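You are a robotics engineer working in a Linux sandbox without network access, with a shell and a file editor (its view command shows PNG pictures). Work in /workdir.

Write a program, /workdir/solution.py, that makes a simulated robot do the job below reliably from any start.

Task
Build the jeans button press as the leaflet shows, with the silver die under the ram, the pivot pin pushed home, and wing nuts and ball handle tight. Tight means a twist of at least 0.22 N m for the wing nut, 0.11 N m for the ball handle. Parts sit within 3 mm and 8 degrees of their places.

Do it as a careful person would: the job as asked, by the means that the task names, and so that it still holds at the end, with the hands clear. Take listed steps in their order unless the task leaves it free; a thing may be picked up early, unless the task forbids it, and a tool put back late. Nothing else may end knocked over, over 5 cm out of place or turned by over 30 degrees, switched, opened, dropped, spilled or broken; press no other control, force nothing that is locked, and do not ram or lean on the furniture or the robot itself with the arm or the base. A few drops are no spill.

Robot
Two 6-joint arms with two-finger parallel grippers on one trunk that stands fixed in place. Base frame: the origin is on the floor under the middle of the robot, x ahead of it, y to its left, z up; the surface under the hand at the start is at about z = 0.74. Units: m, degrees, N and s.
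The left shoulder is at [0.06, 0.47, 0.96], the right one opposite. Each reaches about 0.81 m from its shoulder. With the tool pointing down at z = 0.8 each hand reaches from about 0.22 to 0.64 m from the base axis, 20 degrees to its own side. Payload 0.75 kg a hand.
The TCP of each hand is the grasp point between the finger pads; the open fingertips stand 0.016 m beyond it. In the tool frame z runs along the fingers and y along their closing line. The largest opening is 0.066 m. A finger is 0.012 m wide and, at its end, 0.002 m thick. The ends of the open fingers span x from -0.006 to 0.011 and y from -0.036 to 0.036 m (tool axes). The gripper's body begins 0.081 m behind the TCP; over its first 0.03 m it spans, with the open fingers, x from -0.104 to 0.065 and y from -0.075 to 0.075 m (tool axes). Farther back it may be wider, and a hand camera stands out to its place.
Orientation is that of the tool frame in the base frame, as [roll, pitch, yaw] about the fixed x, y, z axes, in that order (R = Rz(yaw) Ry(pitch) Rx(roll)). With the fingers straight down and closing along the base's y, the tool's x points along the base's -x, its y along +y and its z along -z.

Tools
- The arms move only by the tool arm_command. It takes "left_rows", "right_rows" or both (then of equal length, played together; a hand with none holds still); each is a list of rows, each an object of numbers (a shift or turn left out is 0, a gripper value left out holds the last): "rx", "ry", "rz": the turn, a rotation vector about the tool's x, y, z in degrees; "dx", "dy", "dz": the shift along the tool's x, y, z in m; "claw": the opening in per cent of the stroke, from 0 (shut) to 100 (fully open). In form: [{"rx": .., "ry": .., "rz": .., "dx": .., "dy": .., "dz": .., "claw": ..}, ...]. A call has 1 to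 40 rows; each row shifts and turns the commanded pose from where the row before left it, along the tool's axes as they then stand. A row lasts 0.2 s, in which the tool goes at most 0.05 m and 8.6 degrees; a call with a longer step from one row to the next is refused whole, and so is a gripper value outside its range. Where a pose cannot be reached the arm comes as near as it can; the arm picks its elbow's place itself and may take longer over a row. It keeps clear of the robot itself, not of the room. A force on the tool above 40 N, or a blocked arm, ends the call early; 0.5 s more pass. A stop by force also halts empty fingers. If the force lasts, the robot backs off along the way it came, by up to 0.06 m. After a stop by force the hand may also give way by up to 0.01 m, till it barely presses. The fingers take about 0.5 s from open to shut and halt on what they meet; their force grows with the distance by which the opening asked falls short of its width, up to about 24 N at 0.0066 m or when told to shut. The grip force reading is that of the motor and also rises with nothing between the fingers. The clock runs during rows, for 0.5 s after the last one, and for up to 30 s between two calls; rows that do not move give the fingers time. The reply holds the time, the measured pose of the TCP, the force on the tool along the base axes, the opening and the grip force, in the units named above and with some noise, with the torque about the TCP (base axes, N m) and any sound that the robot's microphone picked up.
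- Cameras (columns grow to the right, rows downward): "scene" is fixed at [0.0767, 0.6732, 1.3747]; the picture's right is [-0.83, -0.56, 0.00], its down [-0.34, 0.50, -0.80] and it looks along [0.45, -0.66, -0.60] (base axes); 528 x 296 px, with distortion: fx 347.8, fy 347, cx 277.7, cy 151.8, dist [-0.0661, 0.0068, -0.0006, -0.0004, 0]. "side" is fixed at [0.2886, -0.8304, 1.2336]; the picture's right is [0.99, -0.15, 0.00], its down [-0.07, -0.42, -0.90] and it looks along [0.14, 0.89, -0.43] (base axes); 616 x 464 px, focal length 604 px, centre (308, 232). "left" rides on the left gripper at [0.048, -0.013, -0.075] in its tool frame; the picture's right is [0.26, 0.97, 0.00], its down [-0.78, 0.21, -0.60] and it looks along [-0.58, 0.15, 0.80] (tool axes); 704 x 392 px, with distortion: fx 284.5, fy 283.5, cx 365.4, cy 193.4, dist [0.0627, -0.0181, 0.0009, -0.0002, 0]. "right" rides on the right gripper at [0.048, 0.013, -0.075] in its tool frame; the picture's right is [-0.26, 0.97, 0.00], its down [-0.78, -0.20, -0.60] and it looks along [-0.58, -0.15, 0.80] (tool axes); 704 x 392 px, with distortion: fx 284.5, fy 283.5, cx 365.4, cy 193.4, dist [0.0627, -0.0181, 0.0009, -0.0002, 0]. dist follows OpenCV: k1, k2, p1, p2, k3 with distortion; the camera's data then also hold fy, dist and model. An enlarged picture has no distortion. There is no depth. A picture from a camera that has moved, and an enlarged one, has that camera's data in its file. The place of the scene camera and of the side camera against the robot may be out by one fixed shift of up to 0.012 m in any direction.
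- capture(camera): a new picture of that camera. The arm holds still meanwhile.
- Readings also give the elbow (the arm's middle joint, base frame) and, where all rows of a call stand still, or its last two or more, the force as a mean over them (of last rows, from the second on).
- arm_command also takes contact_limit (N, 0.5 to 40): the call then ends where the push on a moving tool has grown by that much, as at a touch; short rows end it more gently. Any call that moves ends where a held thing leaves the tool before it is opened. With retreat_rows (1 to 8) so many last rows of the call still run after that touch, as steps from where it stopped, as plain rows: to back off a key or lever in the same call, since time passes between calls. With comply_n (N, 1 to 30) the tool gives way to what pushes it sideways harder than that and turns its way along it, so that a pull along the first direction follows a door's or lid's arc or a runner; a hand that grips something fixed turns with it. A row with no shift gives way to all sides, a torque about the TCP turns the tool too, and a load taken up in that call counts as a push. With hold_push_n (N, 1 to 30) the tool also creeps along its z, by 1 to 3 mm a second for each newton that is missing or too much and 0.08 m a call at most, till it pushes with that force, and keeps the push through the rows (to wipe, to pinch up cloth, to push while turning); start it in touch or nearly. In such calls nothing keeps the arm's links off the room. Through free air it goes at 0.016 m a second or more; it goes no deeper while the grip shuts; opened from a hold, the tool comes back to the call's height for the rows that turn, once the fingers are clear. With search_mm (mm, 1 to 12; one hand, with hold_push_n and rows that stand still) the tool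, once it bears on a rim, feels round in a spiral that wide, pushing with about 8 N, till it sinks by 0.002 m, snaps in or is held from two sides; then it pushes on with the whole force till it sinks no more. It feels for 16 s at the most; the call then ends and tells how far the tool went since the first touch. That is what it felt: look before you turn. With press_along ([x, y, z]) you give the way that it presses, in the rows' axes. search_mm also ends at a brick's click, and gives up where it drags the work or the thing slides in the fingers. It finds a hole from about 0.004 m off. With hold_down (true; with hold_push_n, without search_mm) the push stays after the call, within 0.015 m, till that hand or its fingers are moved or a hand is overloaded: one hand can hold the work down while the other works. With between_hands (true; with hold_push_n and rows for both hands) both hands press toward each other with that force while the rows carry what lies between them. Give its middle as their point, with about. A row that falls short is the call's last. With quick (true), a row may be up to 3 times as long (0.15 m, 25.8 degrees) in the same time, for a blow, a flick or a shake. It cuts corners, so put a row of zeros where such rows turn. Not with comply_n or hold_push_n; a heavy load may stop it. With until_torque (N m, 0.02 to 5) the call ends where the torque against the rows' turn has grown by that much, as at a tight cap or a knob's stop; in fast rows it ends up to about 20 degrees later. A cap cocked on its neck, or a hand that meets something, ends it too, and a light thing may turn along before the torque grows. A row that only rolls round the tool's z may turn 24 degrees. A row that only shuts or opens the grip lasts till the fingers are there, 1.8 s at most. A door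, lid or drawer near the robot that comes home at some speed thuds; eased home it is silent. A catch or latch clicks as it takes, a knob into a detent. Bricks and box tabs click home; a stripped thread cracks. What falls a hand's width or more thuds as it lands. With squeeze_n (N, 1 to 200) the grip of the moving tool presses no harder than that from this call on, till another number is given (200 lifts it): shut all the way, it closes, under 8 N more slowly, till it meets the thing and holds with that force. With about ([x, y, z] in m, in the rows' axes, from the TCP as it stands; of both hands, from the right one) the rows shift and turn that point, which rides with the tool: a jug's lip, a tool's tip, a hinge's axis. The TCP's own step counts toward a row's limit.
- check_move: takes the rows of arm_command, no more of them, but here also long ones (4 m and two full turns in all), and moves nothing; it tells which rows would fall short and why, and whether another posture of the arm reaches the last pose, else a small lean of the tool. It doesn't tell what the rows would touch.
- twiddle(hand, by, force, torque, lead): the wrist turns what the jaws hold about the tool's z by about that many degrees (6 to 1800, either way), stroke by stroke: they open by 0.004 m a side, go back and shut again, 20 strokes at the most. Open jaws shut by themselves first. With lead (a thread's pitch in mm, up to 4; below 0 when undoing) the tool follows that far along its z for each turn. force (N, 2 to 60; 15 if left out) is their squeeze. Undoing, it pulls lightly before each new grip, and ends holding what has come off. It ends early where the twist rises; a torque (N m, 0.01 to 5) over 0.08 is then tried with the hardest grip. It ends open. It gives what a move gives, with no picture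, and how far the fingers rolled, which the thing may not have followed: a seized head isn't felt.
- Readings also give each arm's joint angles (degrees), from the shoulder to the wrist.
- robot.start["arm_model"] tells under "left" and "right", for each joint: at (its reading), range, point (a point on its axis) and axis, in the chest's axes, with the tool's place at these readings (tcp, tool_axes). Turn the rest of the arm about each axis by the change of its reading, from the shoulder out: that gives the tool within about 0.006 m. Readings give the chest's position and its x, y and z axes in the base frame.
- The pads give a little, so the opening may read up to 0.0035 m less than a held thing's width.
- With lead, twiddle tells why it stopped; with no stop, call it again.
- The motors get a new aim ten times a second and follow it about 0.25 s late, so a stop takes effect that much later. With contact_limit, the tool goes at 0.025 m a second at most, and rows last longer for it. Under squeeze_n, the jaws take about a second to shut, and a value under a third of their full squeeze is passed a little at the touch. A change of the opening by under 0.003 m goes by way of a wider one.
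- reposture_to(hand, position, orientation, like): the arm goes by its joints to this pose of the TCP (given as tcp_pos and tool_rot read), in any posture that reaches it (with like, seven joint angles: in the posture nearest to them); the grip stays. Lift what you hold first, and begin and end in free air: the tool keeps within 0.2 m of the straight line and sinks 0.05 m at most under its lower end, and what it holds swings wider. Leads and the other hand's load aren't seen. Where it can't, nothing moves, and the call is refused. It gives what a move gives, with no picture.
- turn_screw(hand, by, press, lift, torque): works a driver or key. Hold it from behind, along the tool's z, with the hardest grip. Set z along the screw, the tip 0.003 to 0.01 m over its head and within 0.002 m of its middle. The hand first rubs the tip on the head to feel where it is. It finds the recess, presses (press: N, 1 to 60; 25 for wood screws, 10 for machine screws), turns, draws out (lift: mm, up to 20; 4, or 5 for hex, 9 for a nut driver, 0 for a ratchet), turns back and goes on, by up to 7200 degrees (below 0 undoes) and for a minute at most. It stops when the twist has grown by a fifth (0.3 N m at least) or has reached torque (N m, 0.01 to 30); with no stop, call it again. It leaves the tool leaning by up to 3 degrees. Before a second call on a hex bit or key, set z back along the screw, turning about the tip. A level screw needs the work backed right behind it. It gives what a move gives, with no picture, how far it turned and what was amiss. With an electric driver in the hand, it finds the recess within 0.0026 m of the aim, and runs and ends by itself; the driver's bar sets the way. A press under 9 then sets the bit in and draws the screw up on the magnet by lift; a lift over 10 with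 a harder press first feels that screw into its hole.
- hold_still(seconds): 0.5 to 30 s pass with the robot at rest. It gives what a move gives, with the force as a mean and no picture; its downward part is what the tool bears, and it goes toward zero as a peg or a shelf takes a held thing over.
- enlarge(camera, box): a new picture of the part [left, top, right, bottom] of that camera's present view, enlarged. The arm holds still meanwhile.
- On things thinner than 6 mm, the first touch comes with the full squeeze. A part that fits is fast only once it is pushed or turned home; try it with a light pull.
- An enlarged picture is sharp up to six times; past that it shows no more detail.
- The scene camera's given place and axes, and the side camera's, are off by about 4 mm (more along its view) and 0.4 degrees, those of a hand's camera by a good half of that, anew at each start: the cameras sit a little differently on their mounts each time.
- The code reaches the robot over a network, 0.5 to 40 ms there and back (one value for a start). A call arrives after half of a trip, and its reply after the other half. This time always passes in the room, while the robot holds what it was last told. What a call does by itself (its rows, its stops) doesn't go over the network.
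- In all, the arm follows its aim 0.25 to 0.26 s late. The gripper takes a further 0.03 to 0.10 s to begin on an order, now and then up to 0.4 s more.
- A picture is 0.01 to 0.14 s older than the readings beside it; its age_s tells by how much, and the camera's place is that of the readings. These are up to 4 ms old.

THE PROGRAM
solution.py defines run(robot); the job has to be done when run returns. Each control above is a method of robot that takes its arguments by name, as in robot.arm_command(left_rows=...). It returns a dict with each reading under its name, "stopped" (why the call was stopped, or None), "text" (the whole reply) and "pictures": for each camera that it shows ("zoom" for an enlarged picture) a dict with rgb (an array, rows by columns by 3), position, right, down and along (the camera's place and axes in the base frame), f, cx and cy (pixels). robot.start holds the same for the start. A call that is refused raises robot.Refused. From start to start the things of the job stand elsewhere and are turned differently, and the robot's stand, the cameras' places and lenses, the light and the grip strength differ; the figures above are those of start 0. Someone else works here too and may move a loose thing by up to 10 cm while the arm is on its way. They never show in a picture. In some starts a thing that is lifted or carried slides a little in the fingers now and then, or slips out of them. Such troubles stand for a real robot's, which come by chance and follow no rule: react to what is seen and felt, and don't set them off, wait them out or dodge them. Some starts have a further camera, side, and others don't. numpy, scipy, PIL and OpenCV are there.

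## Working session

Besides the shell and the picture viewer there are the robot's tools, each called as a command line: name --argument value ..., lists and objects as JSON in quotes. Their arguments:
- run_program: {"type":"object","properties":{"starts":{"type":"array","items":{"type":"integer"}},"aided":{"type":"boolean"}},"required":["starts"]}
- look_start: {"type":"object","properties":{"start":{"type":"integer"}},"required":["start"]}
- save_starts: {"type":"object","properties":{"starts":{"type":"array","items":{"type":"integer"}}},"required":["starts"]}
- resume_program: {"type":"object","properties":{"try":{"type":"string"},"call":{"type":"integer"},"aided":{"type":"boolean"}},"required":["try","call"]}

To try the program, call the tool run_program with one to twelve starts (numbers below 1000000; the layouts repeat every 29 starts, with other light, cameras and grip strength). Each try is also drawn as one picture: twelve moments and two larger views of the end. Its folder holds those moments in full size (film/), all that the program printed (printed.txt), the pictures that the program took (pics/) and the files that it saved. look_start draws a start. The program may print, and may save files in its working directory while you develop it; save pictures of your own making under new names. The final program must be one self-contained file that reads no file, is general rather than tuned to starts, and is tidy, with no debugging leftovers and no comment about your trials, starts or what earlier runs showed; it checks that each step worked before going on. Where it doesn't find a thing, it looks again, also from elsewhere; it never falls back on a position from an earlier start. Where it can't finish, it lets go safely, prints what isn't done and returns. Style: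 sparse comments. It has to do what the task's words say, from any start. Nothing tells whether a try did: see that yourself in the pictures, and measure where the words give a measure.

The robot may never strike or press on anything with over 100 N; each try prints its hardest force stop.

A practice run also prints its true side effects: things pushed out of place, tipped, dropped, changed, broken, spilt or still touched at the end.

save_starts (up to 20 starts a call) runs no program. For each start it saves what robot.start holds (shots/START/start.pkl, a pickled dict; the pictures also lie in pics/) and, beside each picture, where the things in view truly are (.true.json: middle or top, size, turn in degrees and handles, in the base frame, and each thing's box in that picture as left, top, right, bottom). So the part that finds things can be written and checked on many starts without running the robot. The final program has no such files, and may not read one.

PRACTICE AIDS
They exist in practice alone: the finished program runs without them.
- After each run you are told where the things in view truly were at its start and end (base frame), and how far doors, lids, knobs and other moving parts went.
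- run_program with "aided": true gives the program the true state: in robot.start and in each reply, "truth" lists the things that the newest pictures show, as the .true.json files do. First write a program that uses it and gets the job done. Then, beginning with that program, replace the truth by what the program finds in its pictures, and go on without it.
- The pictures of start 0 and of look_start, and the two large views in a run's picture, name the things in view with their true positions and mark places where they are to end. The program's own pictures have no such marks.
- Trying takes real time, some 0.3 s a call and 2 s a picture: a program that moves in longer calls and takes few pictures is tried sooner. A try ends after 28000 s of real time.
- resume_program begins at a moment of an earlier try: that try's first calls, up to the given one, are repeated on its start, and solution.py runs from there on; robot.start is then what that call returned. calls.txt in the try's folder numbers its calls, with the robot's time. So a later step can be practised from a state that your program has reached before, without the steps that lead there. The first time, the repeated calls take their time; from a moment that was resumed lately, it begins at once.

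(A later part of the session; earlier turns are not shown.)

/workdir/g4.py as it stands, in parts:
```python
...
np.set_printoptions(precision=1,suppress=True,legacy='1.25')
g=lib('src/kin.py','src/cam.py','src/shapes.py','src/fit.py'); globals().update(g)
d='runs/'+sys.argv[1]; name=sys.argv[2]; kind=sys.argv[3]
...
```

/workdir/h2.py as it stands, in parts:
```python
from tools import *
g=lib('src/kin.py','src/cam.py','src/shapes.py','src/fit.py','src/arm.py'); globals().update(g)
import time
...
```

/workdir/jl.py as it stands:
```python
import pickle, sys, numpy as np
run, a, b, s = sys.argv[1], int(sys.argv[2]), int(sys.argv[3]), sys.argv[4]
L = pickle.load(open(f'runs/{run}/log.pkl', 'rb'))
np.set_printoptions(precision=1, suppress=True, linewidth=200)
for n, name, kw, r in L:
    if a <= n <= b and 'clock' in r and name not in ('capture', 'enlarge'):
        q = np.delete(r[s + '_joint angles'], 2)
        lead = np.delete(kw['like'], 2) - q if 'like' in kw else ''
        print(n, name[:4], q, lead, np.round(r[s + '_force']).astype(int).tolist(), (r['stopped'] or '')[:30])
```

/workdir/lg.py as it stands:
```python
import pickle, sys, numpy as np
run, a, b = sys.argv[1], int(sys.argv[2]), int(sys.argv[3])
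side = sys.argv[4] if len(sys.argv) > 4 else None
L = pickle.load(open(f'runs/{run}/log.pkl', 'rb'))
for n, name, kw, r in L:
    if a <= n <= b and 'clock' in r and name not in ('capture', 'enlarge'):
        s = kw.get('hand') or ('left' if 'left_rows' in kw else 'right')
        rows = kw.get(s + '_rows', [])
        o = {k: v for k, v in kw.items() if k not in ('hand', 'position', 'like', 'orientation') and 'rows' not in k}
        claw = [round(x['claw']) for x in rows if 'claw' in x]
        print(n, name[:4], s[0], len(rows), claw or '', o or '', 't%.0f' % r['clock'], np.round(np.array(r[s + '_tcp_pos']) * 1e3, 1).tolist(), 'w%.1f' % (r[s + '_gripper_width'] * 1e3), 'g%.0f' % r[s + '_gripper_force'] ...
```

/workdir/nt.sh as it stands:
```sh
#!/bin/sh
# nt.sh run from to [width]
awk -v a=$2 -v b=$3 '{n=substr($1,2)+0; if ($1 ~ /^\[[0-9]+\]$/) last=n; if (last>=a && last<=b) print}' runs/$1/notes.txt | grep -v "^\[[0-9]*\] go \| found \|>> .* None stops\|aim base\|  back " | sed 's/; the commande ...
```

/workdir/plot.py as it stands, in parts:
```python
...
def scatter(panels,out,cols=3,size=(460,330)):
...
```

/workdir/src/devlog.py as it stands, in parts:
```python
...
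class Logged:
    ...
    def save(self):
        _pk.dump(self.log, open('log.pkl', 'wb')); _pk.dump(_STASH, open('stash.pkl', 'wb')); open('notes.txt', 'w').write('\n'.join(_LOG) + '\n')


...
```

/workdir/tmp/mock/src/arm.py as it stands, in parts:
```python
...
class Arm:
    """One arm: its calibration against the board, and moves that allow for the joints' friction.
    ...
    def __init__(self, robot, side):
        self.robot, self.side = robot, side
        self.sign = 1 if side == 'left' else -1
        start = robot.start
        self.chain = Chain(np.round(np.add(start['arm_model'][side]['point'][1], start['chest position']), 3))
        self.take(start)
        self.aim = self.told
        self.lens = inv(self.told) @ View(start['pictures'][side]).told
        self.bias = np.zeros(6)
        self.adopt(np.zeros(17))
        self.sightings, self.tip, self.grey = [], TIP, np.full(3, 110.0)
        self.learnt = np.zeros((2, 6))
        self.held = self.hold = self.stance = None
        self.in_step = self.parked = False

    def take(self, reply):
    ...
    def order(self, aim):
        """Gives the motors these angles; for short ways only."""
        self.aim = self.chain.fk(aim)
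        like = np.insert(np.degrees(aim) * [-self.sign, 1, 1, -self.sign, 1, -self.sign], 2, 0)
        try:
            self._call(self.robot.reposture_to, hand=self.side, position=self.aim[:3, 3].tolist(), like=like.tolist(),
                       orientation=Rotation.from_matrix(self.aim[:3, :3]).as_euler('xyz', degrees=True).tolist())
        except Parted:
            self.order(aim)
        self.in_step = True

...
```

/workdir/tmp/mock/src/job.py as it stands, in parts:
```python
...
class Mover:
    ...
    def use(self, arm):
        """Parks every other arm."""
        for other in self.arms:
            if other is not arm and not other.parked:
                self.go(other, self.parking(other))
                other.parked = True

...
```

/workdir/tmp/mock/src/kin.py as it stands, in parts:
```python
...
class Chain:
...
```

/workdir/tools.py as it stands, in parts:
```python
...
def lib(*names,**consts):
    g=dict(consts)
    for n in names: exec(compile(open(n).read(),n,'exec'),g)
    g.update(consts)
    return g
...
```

```bash
cd /workdir && python - <<'EOF'
import pickle, numpy as np
L = pickle.load(open('/workdir/runs/038_start6/log.pkl', 'rb'))
for n,name,kw,r in L[130:]:
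    if r.get('truth') and r.get('pictures'):
        print(n, [(t['name'][6:], np.round(np.array(t['centre'])*1e3).astype(int).tolist(), t['yaw'], t.get('tilt')) for t in r['truth'] if t['name'] in ('press frame','press base')])
EOF
ls runs/038_start6/film; ./nt.sh 038_start6 136 182 200 | grep aim; python jl.py 038_start6 208 238 right
```

```text
135 [('frame', [469, -257, 856], -1.0, 0), ('base', [529, 30, 765], -90.0, 0)]
138 [('frame', [543, 26, 889], -90.0, 1), ('base', [529, 30, 765], -90.0, 0)]
139 [('frame', [543, 26, 889], -90.0, 1), ('base', [529, 30, 765], -90.0, 0)]
140 [('frame', [543, 26, 889], -90.0, 1), ('base', [529, 30, 765], -90.0, 0)]
179 [('frame', [541, 33, 889], -90.0, 1), ('base', [529, 30, 765], -90.0, 0)]
180 [('frame', [541, 33, 889], -90.0, 1), ('base', [529, 30, 765], -90.0, 0)]
181 [('frame', [542, 34, 890], -90.0, 0), ('base', [529, 30, 765], -90.0, 0)]
00_0s.png
01_14s.png
02_41s.png
03_60s.png
04_114s.png
05_141s.png
06_199s.png
07_238s.png
08_287s.png
09_336s.png
10_394s.png
11_458s.png
[140] aim [-0.9 0.2 0.2] [0. 0. 0.2] 0.897 109 1
[181] aim [-0.1 -0. 0.1] [-0. 0. 0.1] 0.885 111 1
208 repo [  55.    54.7   39.3  -43.3   62.7 -110.3] [ 0.  -1.9 -0.2 -0.7 -0.7  0.5] [-1, -3, -6] 
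209 repo [  55.    54.8   39.5  -43.3   62.4 -109.8] [ 0.  -1.6 -0.4 -0.7 -0.4  0. ] [1, 1, -5] 
210 repo [  55.    54.8   39.7  -43.3   62.3 -109.7] [ 0.  -1.5 -0.6 -0.7 -0.3 -0.1] [1, 1, -5] 
211 repo [  55.    54.8   39.8  -43.    62.1 -110.2] [ 0.  -1.4 -0.7 -1.  -0.1  0.4] [-1, -1, -7] 
212 repo [  55.    54.8   40.   -43.1   61.9 -109.6] [ 0.  -1.3 -0.9 -0.9  0.1 -0.2] [1, 2, -4] 
213 repo [  55.    54.8   40.1  -43.2   61.8 -109.4] [ 0.  -1.3 -1.  -0.8  0.2 -0.4] [-4, -3, -6] 
214 repo [  55.    55.    39.6  -43.1   62.3 -109.7] [ 0.  -1.4 -0.5 -0.9 -0.3 -0.1] [-4, -5, -4] 
215 repo [  55.    55.    39.6  -43.1   62.3 -109.6] [ 0.  -1.3 -0.5 -0.9 -0.3 -0.2] [-3, -4, -3] 
216 repo [  55.3   55.1   39.6  -43.7   62.4 -109.3] [ 0.3 -1.4 -0.5 -0.8  0.4 -0.5] [1, 1, 0] 
217 repo [  55.5   55.1   39.6  -44.2   63.4 -109.8] [ 0.2 -1.4 -0.5 -1.2  0.1  0. ] [1, 0, -6] 
218 repo [  55.3   55.2   39.7  -43.9   62.6 -109.9] [-0.3 -1.4 -0.6 -0.4 -0.6  0.1] [-3, -3, -6] 
219 repo [  55.4   55.3   40.2  -44.3   62.5 -109.5] [ 0.4 -1.5 -1.1 -1.   0.5 -0.3] [0, -2, -7] 
220 repo [  55.6   55.4   40.1  -44.8   63.  -108.4] [ 0.2 -1.1 -1.  -0.5 -0.   0.9] [-5, -7, -4] 
221 repo [  55.8   55.7   39.8  -45.2   63.1 -107.7] [-0.  -1.  -0.7 -0.9 -0.1  1.8] [-7, -9, -3] 
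222 repo [  55.9   56.1   39.2  -45.4   63.5 -107.6] [-0.1 -1.2 -0.1 -0.7 -0.5  2.4] [-6, -8, -2] 
223 repo [  56.    56.2   39.3  -46.    63.2 -107. ] [-0.2 -0.9 -0.2 -0.1 -0.2  2.2] [1, 3, 5] 
224 repo [  56.    56.2   39.4  -46.2   63.1 -106.8] [-0.2 -0.7 -0.3  0.1 -0.1  2.1] [-1, 1, 3] 
225 repo [  56.1   56.3   39.7  -46.7   62.7 -106.3] [-0.3 -0.8 -0.2  0.6  0.3  2.1] [1, 7, 8] 
226 repo [  56.2   56.2   40.1  -47.1   62.5 -105.8] [-0.4 -0.7  0.1  1.   0.5  2.5] [4, 9, 10] 
227 repo [  56.3   56.1   40.4  -47.3   62.4 -105.4] [-0.5 -0.6  0.4  1.2  0.6  2.8] [2, 4, 9] 
228 repo [  56.3   56.    40.3  -47.2   62.6 -105.4] [-0.5 -0.5  0.8  1.1  0.4  2.6] [4, 8, 10] 
229 repo [  56.3   56.    40.3  -47.2   62.6 -105.4] [-0.5 -0.5  0.8  1.5  0.6  2.1] [3, 7, 10] 
230 repo [  56.4   55.9   40.4  -46.1   62.6 -107.3] [-1.1 -0.4  0.7  1.1  0.6  0.9] [3, 10, 11] 
231 repo [  56.3   55.7   40.7  -46.2   62.5 -107. ] [-1.  -0.   0.4  1.2  0.7  1.5] [0, 4, 11] 
232 repo [  56.3   55.7   40.7  -46.2   62.6 -106.7] [-1.   0.   0.4  1.2  0.6  2.1] [2, 8, 11] 
233 repo [  56.3   55.7   40.6  -45.8   62.9 -106.4] [-1.   0.   0.8  0.8  0.3  3.2] [-2, 1, 7] 
234 repo [  56.4   55.7   40.7  -46.2   62.8 -105.8] [-1.1 -0.1  0.7  1.2  0.4  2.6] [3, 12, 13] 
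235 repo [  56.4   55.4   41.4  -46.4   62.4 -105.3] [-1.2  0.2  0.2  1.4  0.8  2. ] [2, 13, 13] 
236 repo [  56.4   55.3   41.3  -46.1   62.5 -104.6] [-1.3  0.1  0.3  1.1  0.7  3.3] [0, 5, 8] 
237 repo [  56.4   55.3   41.3  -46.1   62.5 -104.3] [-1.3 -0.1  0.3  1.1  1.2  2.4] [2, 9, 10] 
238 repo [  56.4   55.2   41.6  -46.1   62.4 -104.2] [-1.5 -0.1 -0.   1.1  1.3  2.5] [1, 8, 10] 
```

```bash
cd /workdir && python - <<'EOF'
from PIL import Image
ims=[Image.open(f'runs/038_start6/film/{n}.png') for n in ('08_287s','09_336s','10_394s')]
print(ims[0].size)
w,h=ims[0].size
o=Image.new('RGB',(w*3,h))
for i,im in enumerate(ims): o.paste(im,(i*w,0))
o.save('tmp/m.png')
EOF
python lg.py 038_start6 219 243 | awk '{print $1,$5,$6,$7,$8,$9}' | tr '\n' ';'; tail -30 runs/038_start6/printed.txt | cut -c1-250
```

```text
(640, 400)
219 t373 [536.2, 1.6, 917.7] w27.7;220 t375 [534.5, 1.8, 917.1] w27.7;221 t376 [534.3, 2.8, 917.2] w27.7;222 t377 [534.3, 3.4, 916.7] w27.7;223 t378 [534.7, 4.0, 916.4] w27.7;224 t379 [534.8, 4.3, 916.2] w27.7;225 t380 [535.1, 5.4, 915.2] w27.7;226 t380 [534.4, 5.7, 915.0] w27.7;227 t381 [533.9, 5.7, 914.9] w27.7;228 t382 [533.1, 5.8, 914.9] w27.7;229 t383 [532.9, 5.8, 914.9] w27.7;230 t384 [531.1, 6.8, 913.9] w27.7;231 t385 [530.9, 6.3, 914.0] w27.7;232 t386 [530.8, 6.0, 914.3] w27.7;233 t387 [530.1, 5.8, 914.3] w28.1;234 t388 [530.1, 5.8, 914.1] w28.1;235 t389 [529.8, 5.7, 914.1] w28.1;236 t390 [529.2, 5.5, 914.0] w28.1;237 t391 [529.2, 5.5, 914.0] w28.1;238 t392 [529.1, 5.2, 914.0] w28.1;239 t393 [528.4, 4.3, 914.5] w28.5;240 t394 [528.4, 4.3, 914.9] w28.5;241 [0] {'squeeze_n': 200} t395 [528.1,;242 t398 [528.6, 5.7, 931.1] w28.1;243 t402 [527.1, 5.9, 930.6] w28.1;setback: the frame has not stayed as it was put down
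setback: the frame is stuck
setback: stopped in row 5 (right hand): the arm was blocked; the commanded pose is now the measured one
setback: stopped in row 5 (right hand): the arm was blocked; the commanded pose is now the measured one
setback: stopped in row 5 (right hand): the arm was blocked; the commanded pose is now the measured one
setback: stopped in row 5 (right hand): the arm was blocked; the commanded pose is now the measured one
setback: stopped in row 5 (right hand): the arm was blocked; the commanded pose is now the measured one
undone ['frame']
```

View /workdir/tmp/m.png

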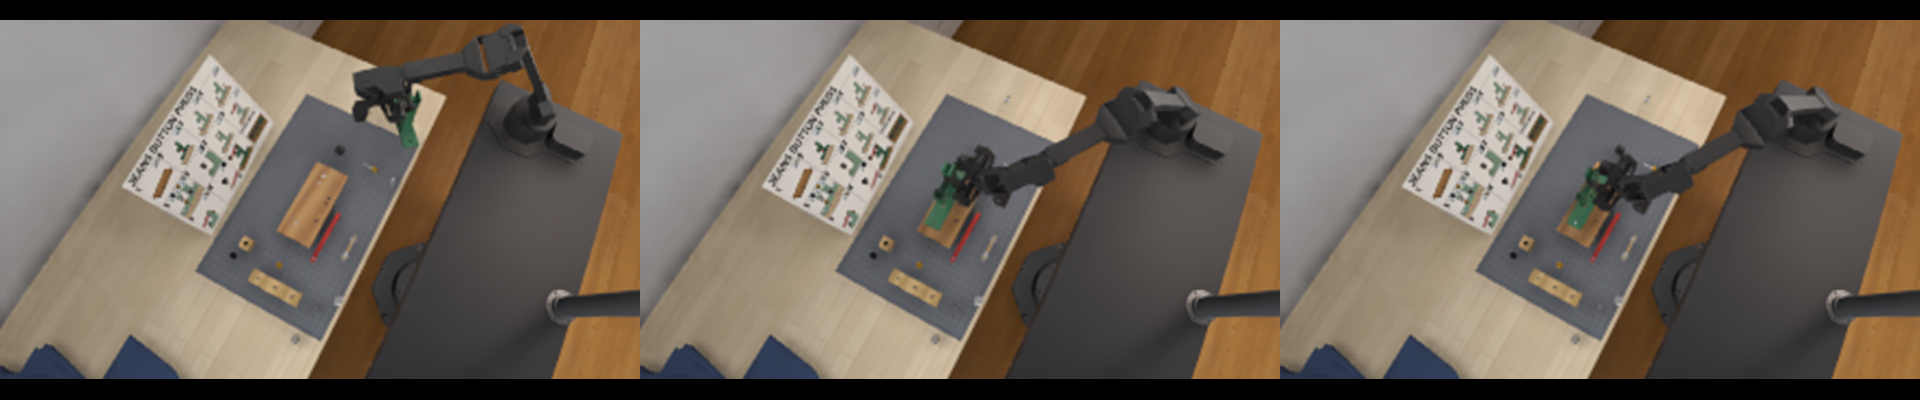

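```bash
cd /workdir; for d in runs/034_start* runs/038_start{7,10,15}; do [ -f $d/notes.txt ] || continue; echo "== $d $(grep -h 'plan frame.*True' $d/notes.txt | head -1 | cut -d' ' -f4,11-)"; awk '/plan frame.*True/{f=1} /plan washer/{f=0} f && /probe|press|SETB/' $d/notes.txt | sed 's/  */ /g' | cut -c1-420 | head -4; done
```

```text
== runs/034_start0 right 20 1 1.7 True
[123] probe 9.0/17.1T 1.8/18.3 2.0/18.1 2.1/18.1T 1.0/19.6 0.9/19.6 0.9/19.3 1.5/19.2 1.1/16.4T 0.6/16.4 1.3/12.6T 1.7/13.9T 1.3/14.7T 1.3/16.3T 1.1/15.0T 1.0/14.7T 2.8/7.8T 0.9/9.6T 3.6/13.6T 1.6/14.0T 1.5/13.9T 0.6/12.5 0.9/12.1 0.8/11.7 1.1/10.0 1.0/9.3 1.2/7.8 1.2/7.6 1.2/5.8 1.3/5.6 1.1/4.4 1.8/2.2 1.2/0.4 0.7/-2.7 met [-0.2 -1. -0. ] turn [ 2.4 -1.4 0.1]
[130] press 0.6/16.3 1.8/10.0 0.6/6.0 0.2/4.5 1.4/4.0 2.0/3.8 2.4/3.7 2.4/3.7 turn [ 2.5 -1.3 1.7]
== runs/034_start1 right 30 1 1.27 True
[106] probe 3.7/17.8T 0.8/15.3 0.4/13.8 0.1/12.9 0.6/11.9 2.6/5.5T 2.1/4.2T 2.5/5.0T 1.9/3.9T 3.3/2.1T 1.1/3.0T 0.5/2.6 0.5/2.5 0.4/2.3 0.8/1.6T 0.5/-0.0 0.8/-0.3 1.5/-0.4 1.7/-0.6W 1.5/-1.5W 0.4/-2.4W 2.8/-2.3W 1.1/-2.8 met [ 1. 0.9 -0. ] turn [ 1.1 0.5 -0.1]
[115] press 0.7/16.2 1.4/11.7 1.6/9.5 1.1/6.5 1.7/4.0 1.3/4.1 0.4/2.5 0.5/2.5 0.6/2.4 0.7/2.3 turn [1. 0.5 3. ]
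== runs/034_start10 right 50 1 1.83 True
[139] probe 0.1/19.0 0.6/18.7 0.2/17.5 0.1/16.4 0.6/15.4 0.6/15.0 0.9/13.4 1.1/9.9 0.7/8.5 0.8/8.0 0.5/6.9 0.4/6.4 1.0/5.4T 1.1/3.8T 1.0/3.4T 0.6/3.1T 0.4/3.2 1.1/2.4T 1.7/1.0 1.5/-0.0 1.3/-1.0 1.4/-1.0 1.4/-1.1 1.4/-1.5 1.3/-1.6 1.4/-1.7 1.4/-1.8W 0.5/-2.9 met [-0. -1.5 -0. ] turn [ 1.3 -0.2 0.1]
[147] press 0.3/16.1 1.5/10.0 0.9/5.8 1.4/3.8 1.3/3.6 1.0/3.0 1.0/3.0 1.2/2.9 1.3/2.8 turn [1.1 0.1 1.1]
== runs/034_start12 right 70 -1 5.24 True
[131] probe 2.1/26.2T 1.8/27.7T 1.7/26.7 0.9/25.6 1.1/25.3 1.4/24.5 1.5/21.5 0.2/17.3 0.3/17.1 0.2/16.8 0.3/15.8 0.6/14.7 1.0/14.2 1.3/13.5 1.5/13.1T 0.5/8.7T 0.2/10.4 0.9/9.0 0.7/7.2T 0.8/9.7T 1.3/10.1T 1.0/8.6T 0.3/7.8T 0.4/7.3T 1.0/11.3T 1.4/11.7T 0.4/10.2T 0.4/10.1T 1.0/12.6 0.9/12.6 0.9/10.1 0.5/8.1 0.6/7.2 0.7/7.2 0.9/7.1 1.2/6.9 1.1/4.0 1.0/3.4 1.2/3.2 0.8/3.1 0.7/2.9 0.8/2.8 1.1/2.9 1.3/2.8 1.5/2.8 met [0.9 1
[179] probe 2.2/16.7T 0.7/16.5T 1.0/17.9T 0.3/20.6T 0.8/25.3T 1.5/21.5T 0.5/22.4T 0.4/23.2T 0.3/23.7T 0.4/24.7T 0.5/25.3T 0.5/25.4T 1.6/20.4T 0.6/20.1T 1.4/20.4 0.7/19.9 0.5/18.1 0.8/13.2 1.9/13.2 2.4/12.7 0.4/7.6 1.1/7.5 1.6/7.2 1.5/7.1 2.1/4.9 2.1/4.7 2.2/4.5 1.8/4.2 2.7/4.4 2.6/4.4 2.4/4.3 2.2/4.3 2.2/4.3 2.2/4.3 2.3/4.3 2.3/4.3 2.3/4.3 2.5/4.3 2.5/4.2 2.6/4.3 2.6/4.3 2.6/4.4 2.8/4.4 2.9/4.4 3.1/4.4 met [3. 3. 0.]
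[210] probe 3.2/16.0T 0.6/15.9T 0.9/14.8T 0.8/14.8T 1.1/16.3T 0.8/24.7T 0.8/27.3T 1.8/29.9T 0.7/33.6T 1.1/44.3T 1.5/40.0T 0.2/38.8T 0.7/38.9T 0.7/39.3T 1.0/39.4 0.7/34.6 0.6/27.7 0.6/20.8 0.3/15.0 0.2/11.5 1.1/8.8 0.2/2.2 0.1/1.8 0.5/1.8 0.8/1.7 1.0/1.7W 2.0/1.4W 3.4/2.2W 1.2/-4.4 met [0.5 1. 0. ] turn [ 2.5 -5.7 -0.1]
[218] press 2.8/14.6 2.0/9.8 2.0/8.5 2.1/7.0 1.5/6.7 0.5/6.2 1.2/6.2 1.2/6.0 2.8/6.3 turn [ 0.8 -1.5 -3.4]
== runs/034_start2 right 40 1 3.01 True
[92] probe 8.0/14.8T 1.5/18.9 2.7/19.4T 1.9/18.0 1.1/16.3 1.1/16.0 1.1/15.8T 1.3/13.6 1.4/11.7T 1.3/11.5 1.1/7.8T 1.1/7.7T 0.3/7.5T 1.0/11.0 1.9/10.6T 1.5/9.2T 0.7/12.3T 0.6/12.5T 0.5/12.6T 0.4/12.6T 0.4/12.7T 2.0/12.2 1.0/8.4 1.0/6.6 1.3/6.3 2.0/5.8 0.6/1.4 0.8/1.2 1.2/-0.8 1.3/-1.0 1.2/-2.4 1.1/-3.2 met [0.7 0.8 0. ] turn [ 1.3 -1.7 -0.2]
[98] press 0.6/15.8 1.2/10.9 2.1/5.8 2.2/4.3 2.2/4.2 2.0/4.2 2.1/4.3 turn [ 1.1 -1.3 -2.5]
== runs/034_start3 right 70 -1 5.5 True
[110] probe 5.2/27.3T 1.8/29.8 0.3/30.3T 0.4/30.1T 0.2/30.7T 0.3/30.9T 0.5/31.1T 0.6/31.2T 0.7/31.3T 0.7/30.3T 0.5/31.0T 0.7/32.0T 0.8/32.0T 1.6/34.3T 0.6/31.9T 1.0/31.7 0.8/30.9 1.3/29.4 1.7/29.3 1.9/29.0 1.5/28.2 1.7/25.4 1.7/25.1 1.3/24.9 1.3/24.7 1.3/22.0 1.3/21.8 1.2/21.5 1.1/20.9 2.4/14.0 2.2/13.8 2.8/12.3 2.4/11.3 2.9/6.7 2.5/6.5 2.0/6.3 1.8/6.3 1.5/5.7 1.3/5.5 1.4/3.6 2.4/3.2 2.1/3.1 2.0/3.1 1.8/3.0 1.8/2.8 m
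[155] probe 2.0/30.0T 0.6/34.8T 1.5/45.1T 1.5/38.1T 0.4/39.6T 0.5/39.6T 0.5/39.5T 0.5/39.5T 0.4/39.4T 0.9/45.4T 0.6/40.8T 0.6/40.4T 0.3/39.8T 0.2/39.6T 0.1/39.4 0.7/36.1 0.4/33.8 0.7/33.1 0.6/31.4 0.9/30.4 1.5/23.8 2.0/21.6 1.0/21.4 0.8/21.3 0.7/18.1 0.2/17.9 0.5/16.6 1.6/13.7 1.5/13.5 2.5/7.7 1.6/7.5 2.3/5.9 1.9/5.7 2.5/4.1 2.0/4.1 1.8/4.0 1.5/3.9 0.5/2.7 0.8/1.0 0.9/0.6 0.7/-0.9 0.8/-2.2 1.1/-3.5 met [-0.1 -0.9 0. 
[162] press 1.3/15.5 0.3/11.3 1.6/5.8 1.0/3.4 0.8/3.0 1.4/2.7 1.0/2.6 1.7/3.0 turn [ 1.2 -1.8 -3.8]
== runs/034_start4 right 0 1 1.67 True
[101] probe 7.0/14.3T 4.2/9.4T 0.5/7.7 0.6/7.6 0.6/5.4 0.8/3.1T 0.8/2.8T 0.8/2.6T 0.7/2.4T 0.7/2.2T 0.8/2.0T 0.7/1.9T 0.7/1.7T 0.7/1.6T 0.7/1.4 0.4/0.7 0.8/-0.4 0.7/-0.7 0.6/-1.8 0.6/-2.9 met [ 0.4 -0.4 0. ] turn [ 0.1 0. -0.2]
[107] press 0.6/16.1 0.5/8.9 2.0/5.5 1.0/1.9 1.0/1.8 1.1/1.7 1.1/1.6 turn [ 0.3 -0.5 0.4]
== runs/034_start6 right 50 1 2.71 True
[105] probe 2.5/17.2T 1.5/13.9 2.0/12.8T 1.4/15.7 1.7/15.9 2.2/15.9T 2.6/15.7T 0.8/14.3 0.8/14.2 0.7/14.0 0.8/12.6 0.8/12.6 1.0/12.3 0.5/7.5 0.2/7.4 0.7/6.9 0.5/5.3 0.8/5.2T 1.2/1.1 0.1/0.3 0.5/0.2 0.5/-3.2 met [ 0.6 0. -0. ] turn [ 1.1 -0.5 0. ]
[112] press 1.4/15.8 1.6/11.9 1.6/7.5 1.7/3.2 1.2/2.4 1.6/1.2 1.6/1.2 1.8/1.1 turn [ 0.6 -0.4 1.7]
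== runs/038_start7 right 40 -1 3.17 True
[126] probe 5.3/19.2T 0.9/23.3T 0.6/24.7 0.8/24.2 0.1/22.5 0.1/22.5 0.9/22.3 1.6/21.1 0.9/18.6 0.9/18.4 0.9/18.1 1.0/14.8T 0.7/12.0T 0.8/11.2T 0.2/10.4T 0.4/10.0T 0.5/9.6T 1.2/10.1T 1.3/7.8T 0.4/6.6T 0.7/9.3T 1.2/13.9T 1.4/11.9T 0.5/9.1 1.6/7.4 1.8/7.2 2.2/5.2 2.2/4.8 2.3/4.0 1.9/3.2 1.6/2.5 2.0/-1.4 1.9/-1.6 1.3/-3.0 met [-0.6 -0.6 0. ] turn [ 1.5 -2.2 -0.4]
[138] press 1.7/16.0 2.8/10.9 1.8/7.6 1.8/4.5 1.5/4.5 2.1/4.2 2.0/4.1 2.2/4.1 0.9/2.8 1.7/2.4 1.7/2.3 1.6/2.3 1.7/2.3 turn [ 1.7 -1.5 -2.1]
== runs/038_start10 right 50 1 1.84 True
[189] probe 1.9/17.2T 1.7/16.3 0.2/15.4 1.2/12.6 1.3/11.8 0.7/10.5 1.0/9.5 1.0/6.4T 0.9/6.3T 1.5/6.9T 0.5/5.3 2.0/2.5T 0.8/2.2T 1.3/2.9T 1.5/3.1T 1.0/-1.7 1.0/-1.8 1.0/-1.9 1.0/-1.9W 1.1/-3.2 met [ 1.5 1.7 -0. ] turn [ 1.1 -0.2 0.1]
[198] press 1.3/15.8 0.5/12.7 1.1/7.4 1.3/4.3 0.9/3.3 1.1/3.1 1.1/2.6 1.3/2.5 1.4/2.4 1.5/2.4 turn [0.9 0.4 1.1]
== runs/038_start15 right 70 -1 4.91 True
[185] probe 2.3/22.2T 2.0/19.9 0.8/19.8T 0.9/20.1T 1.9/18.6 2.1/18.3T 0.5/16.9T 0.4/17.2 0.6/17.2 0.9/17.2 1.3/17.2T 1.1/17.4T 0.8/16.3T 0.7/20.8 1.1/21.8 1.2/21.8 1.3/21.8 1.9/22.0T 1.3/20.9 0.9/20.1T 0.4/18.7 0.6/16.4T 0.7/16.3 0.9/16.5T 2.0/20.4T 1.7/18.5T 1.7/14.9 2.0/14.4 1.7/14.1 1.5/13.7 1.7/13.4 1.6/13.0 1.6/12.6 1.3/12.9 1.4/12.3 1.2/11.5 1.3/11.2 1.2/8.1 1.5/6.6 1.3/6.3 1.8/4.4 1.6/4.2 1.5/4.1 1.4/4.0 1.3/3
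[191] press 0.4/15.9 0.5/10.7 0.7/4.3 0.8/1.9 1.7/1.4 2.0/1.3 1.7/1.3 turn [-0.3 -0.5 -1.6]
```

```bash
cd /workdir && cat > creep.py <<'EOF'
from tools import *
import matplotlib; matplotlib.use('Agg'); import matplotlib.pyplot as plt
g = lib('src/kin.py', 'src/cam.py', 'src/shapes.py', 'src/fit.py', 'src/arm.py'); globals().update(g)
segs = [('038_start6', 141, 163), ('038_start6', 182, 213), ('038_start15', 135, 178), ('038_start7', 93, 122), ('034_start3', 113, 150), ('034_start0', 90, 119)]
fig, ax = plt.subplots(len(segs), 6, figsize=(20, 15))
for i, (run, a, b) in enumerate(segs):
    L = pickle.load(open(f'runs/{run}/log.pkl', 'rb'))
    arm = Arm.__new__(Arm); arm.side, arm.sign = 'right', -1
    st = L[0][3]; arm.chain = Chain(np.round(np.add(st['arm_model']['right']['point'][1], st['chest position']), 3))
    Q, A, t = [], [], []
    for n, name, kw, r in L[a:b + 1]:
        if name == 'reposture_to':
            arm.take(r); Q.append(np.degrees(arm.q)); A.append(np.delete(kw['like'], 2)); t.append(r['clock'])
    Q, A, t = map(np.array, (Q, A, t))
    for j in range(6):
        dq, da, lead = np.diff(Q[:, j]), np.diff(A[:, j]), (A - Q)[1:, j]
        still = np.abs(da) < 0.01
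        ax[i, j].scatter(lead[still], dq[still], c='b', s=18); ax[i, j].scatter(lead[~still], dq[~still], c='r', s=14); ax[i, j].grid(); ax[i, j].set_title(f'{run} j{j} dt{np.median(np.diff(t)):.2f}', fontsize=9)
plt.tight_layout(); plt.savefig('tmp/m.png', dpi=75)
EOF
python creep.py
```

```text
Traceback (most recent call last):
  File "/workdir/creep.py", line 2, in <module>
    import matplotlib; matplotlib.use('Agg'); import matplotlib.pyplot as plt
    ^^^^^^^^^^^^^^^^^
ModuleNotFoundError: No module named 'matplotlib'
```

View /workdir/tmp/m.png

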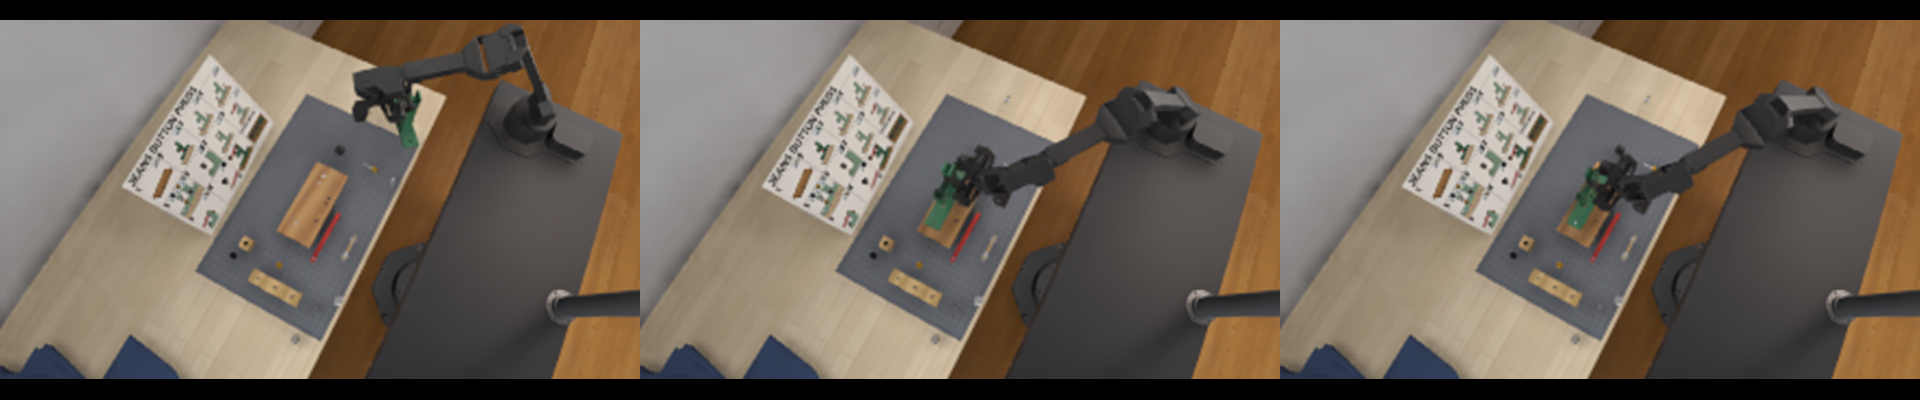

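```bash
cd /workdir; wc -l src/*.py; ls exp; cat mk.sh
```

```text
   379 src/arm.py
   165 src/cam.py
   101 src/devlog.py
   283 src/find.py
    83 src/fit.py
   884 src/job.py
   131 src/kin.py
   386 src/plan.py
   232 src/scene.py
   151 src/shapes.py
  2795 total
aided.py
basic.py
e1.py
e10.py
e11.py
e12.py
e13.py
e14.py
e15.py
e16.py
e17.py
e18.py
e2.py
e20.py
e21.py
e22.py
e23.py
e24.py
e25.py
e26.py
e27.py
e3.py
e30.py
e4.py
e5.py
e6.py
e7.py
e8.py
e9.py
full.py
t20.py
#!/bin/sh
# mk.sh files... : dev build
cd /workdir; cat src/kin.py src/cam.py src/shapes.py src/fit.py src/arm.py src/scene.py src/plan.py $(ls src/find.py 2>/dev/null) src/job.py src/devlog.py "$@" > solution.py && python -c "compile(open('solution.py').read(),'s','exec')"
```

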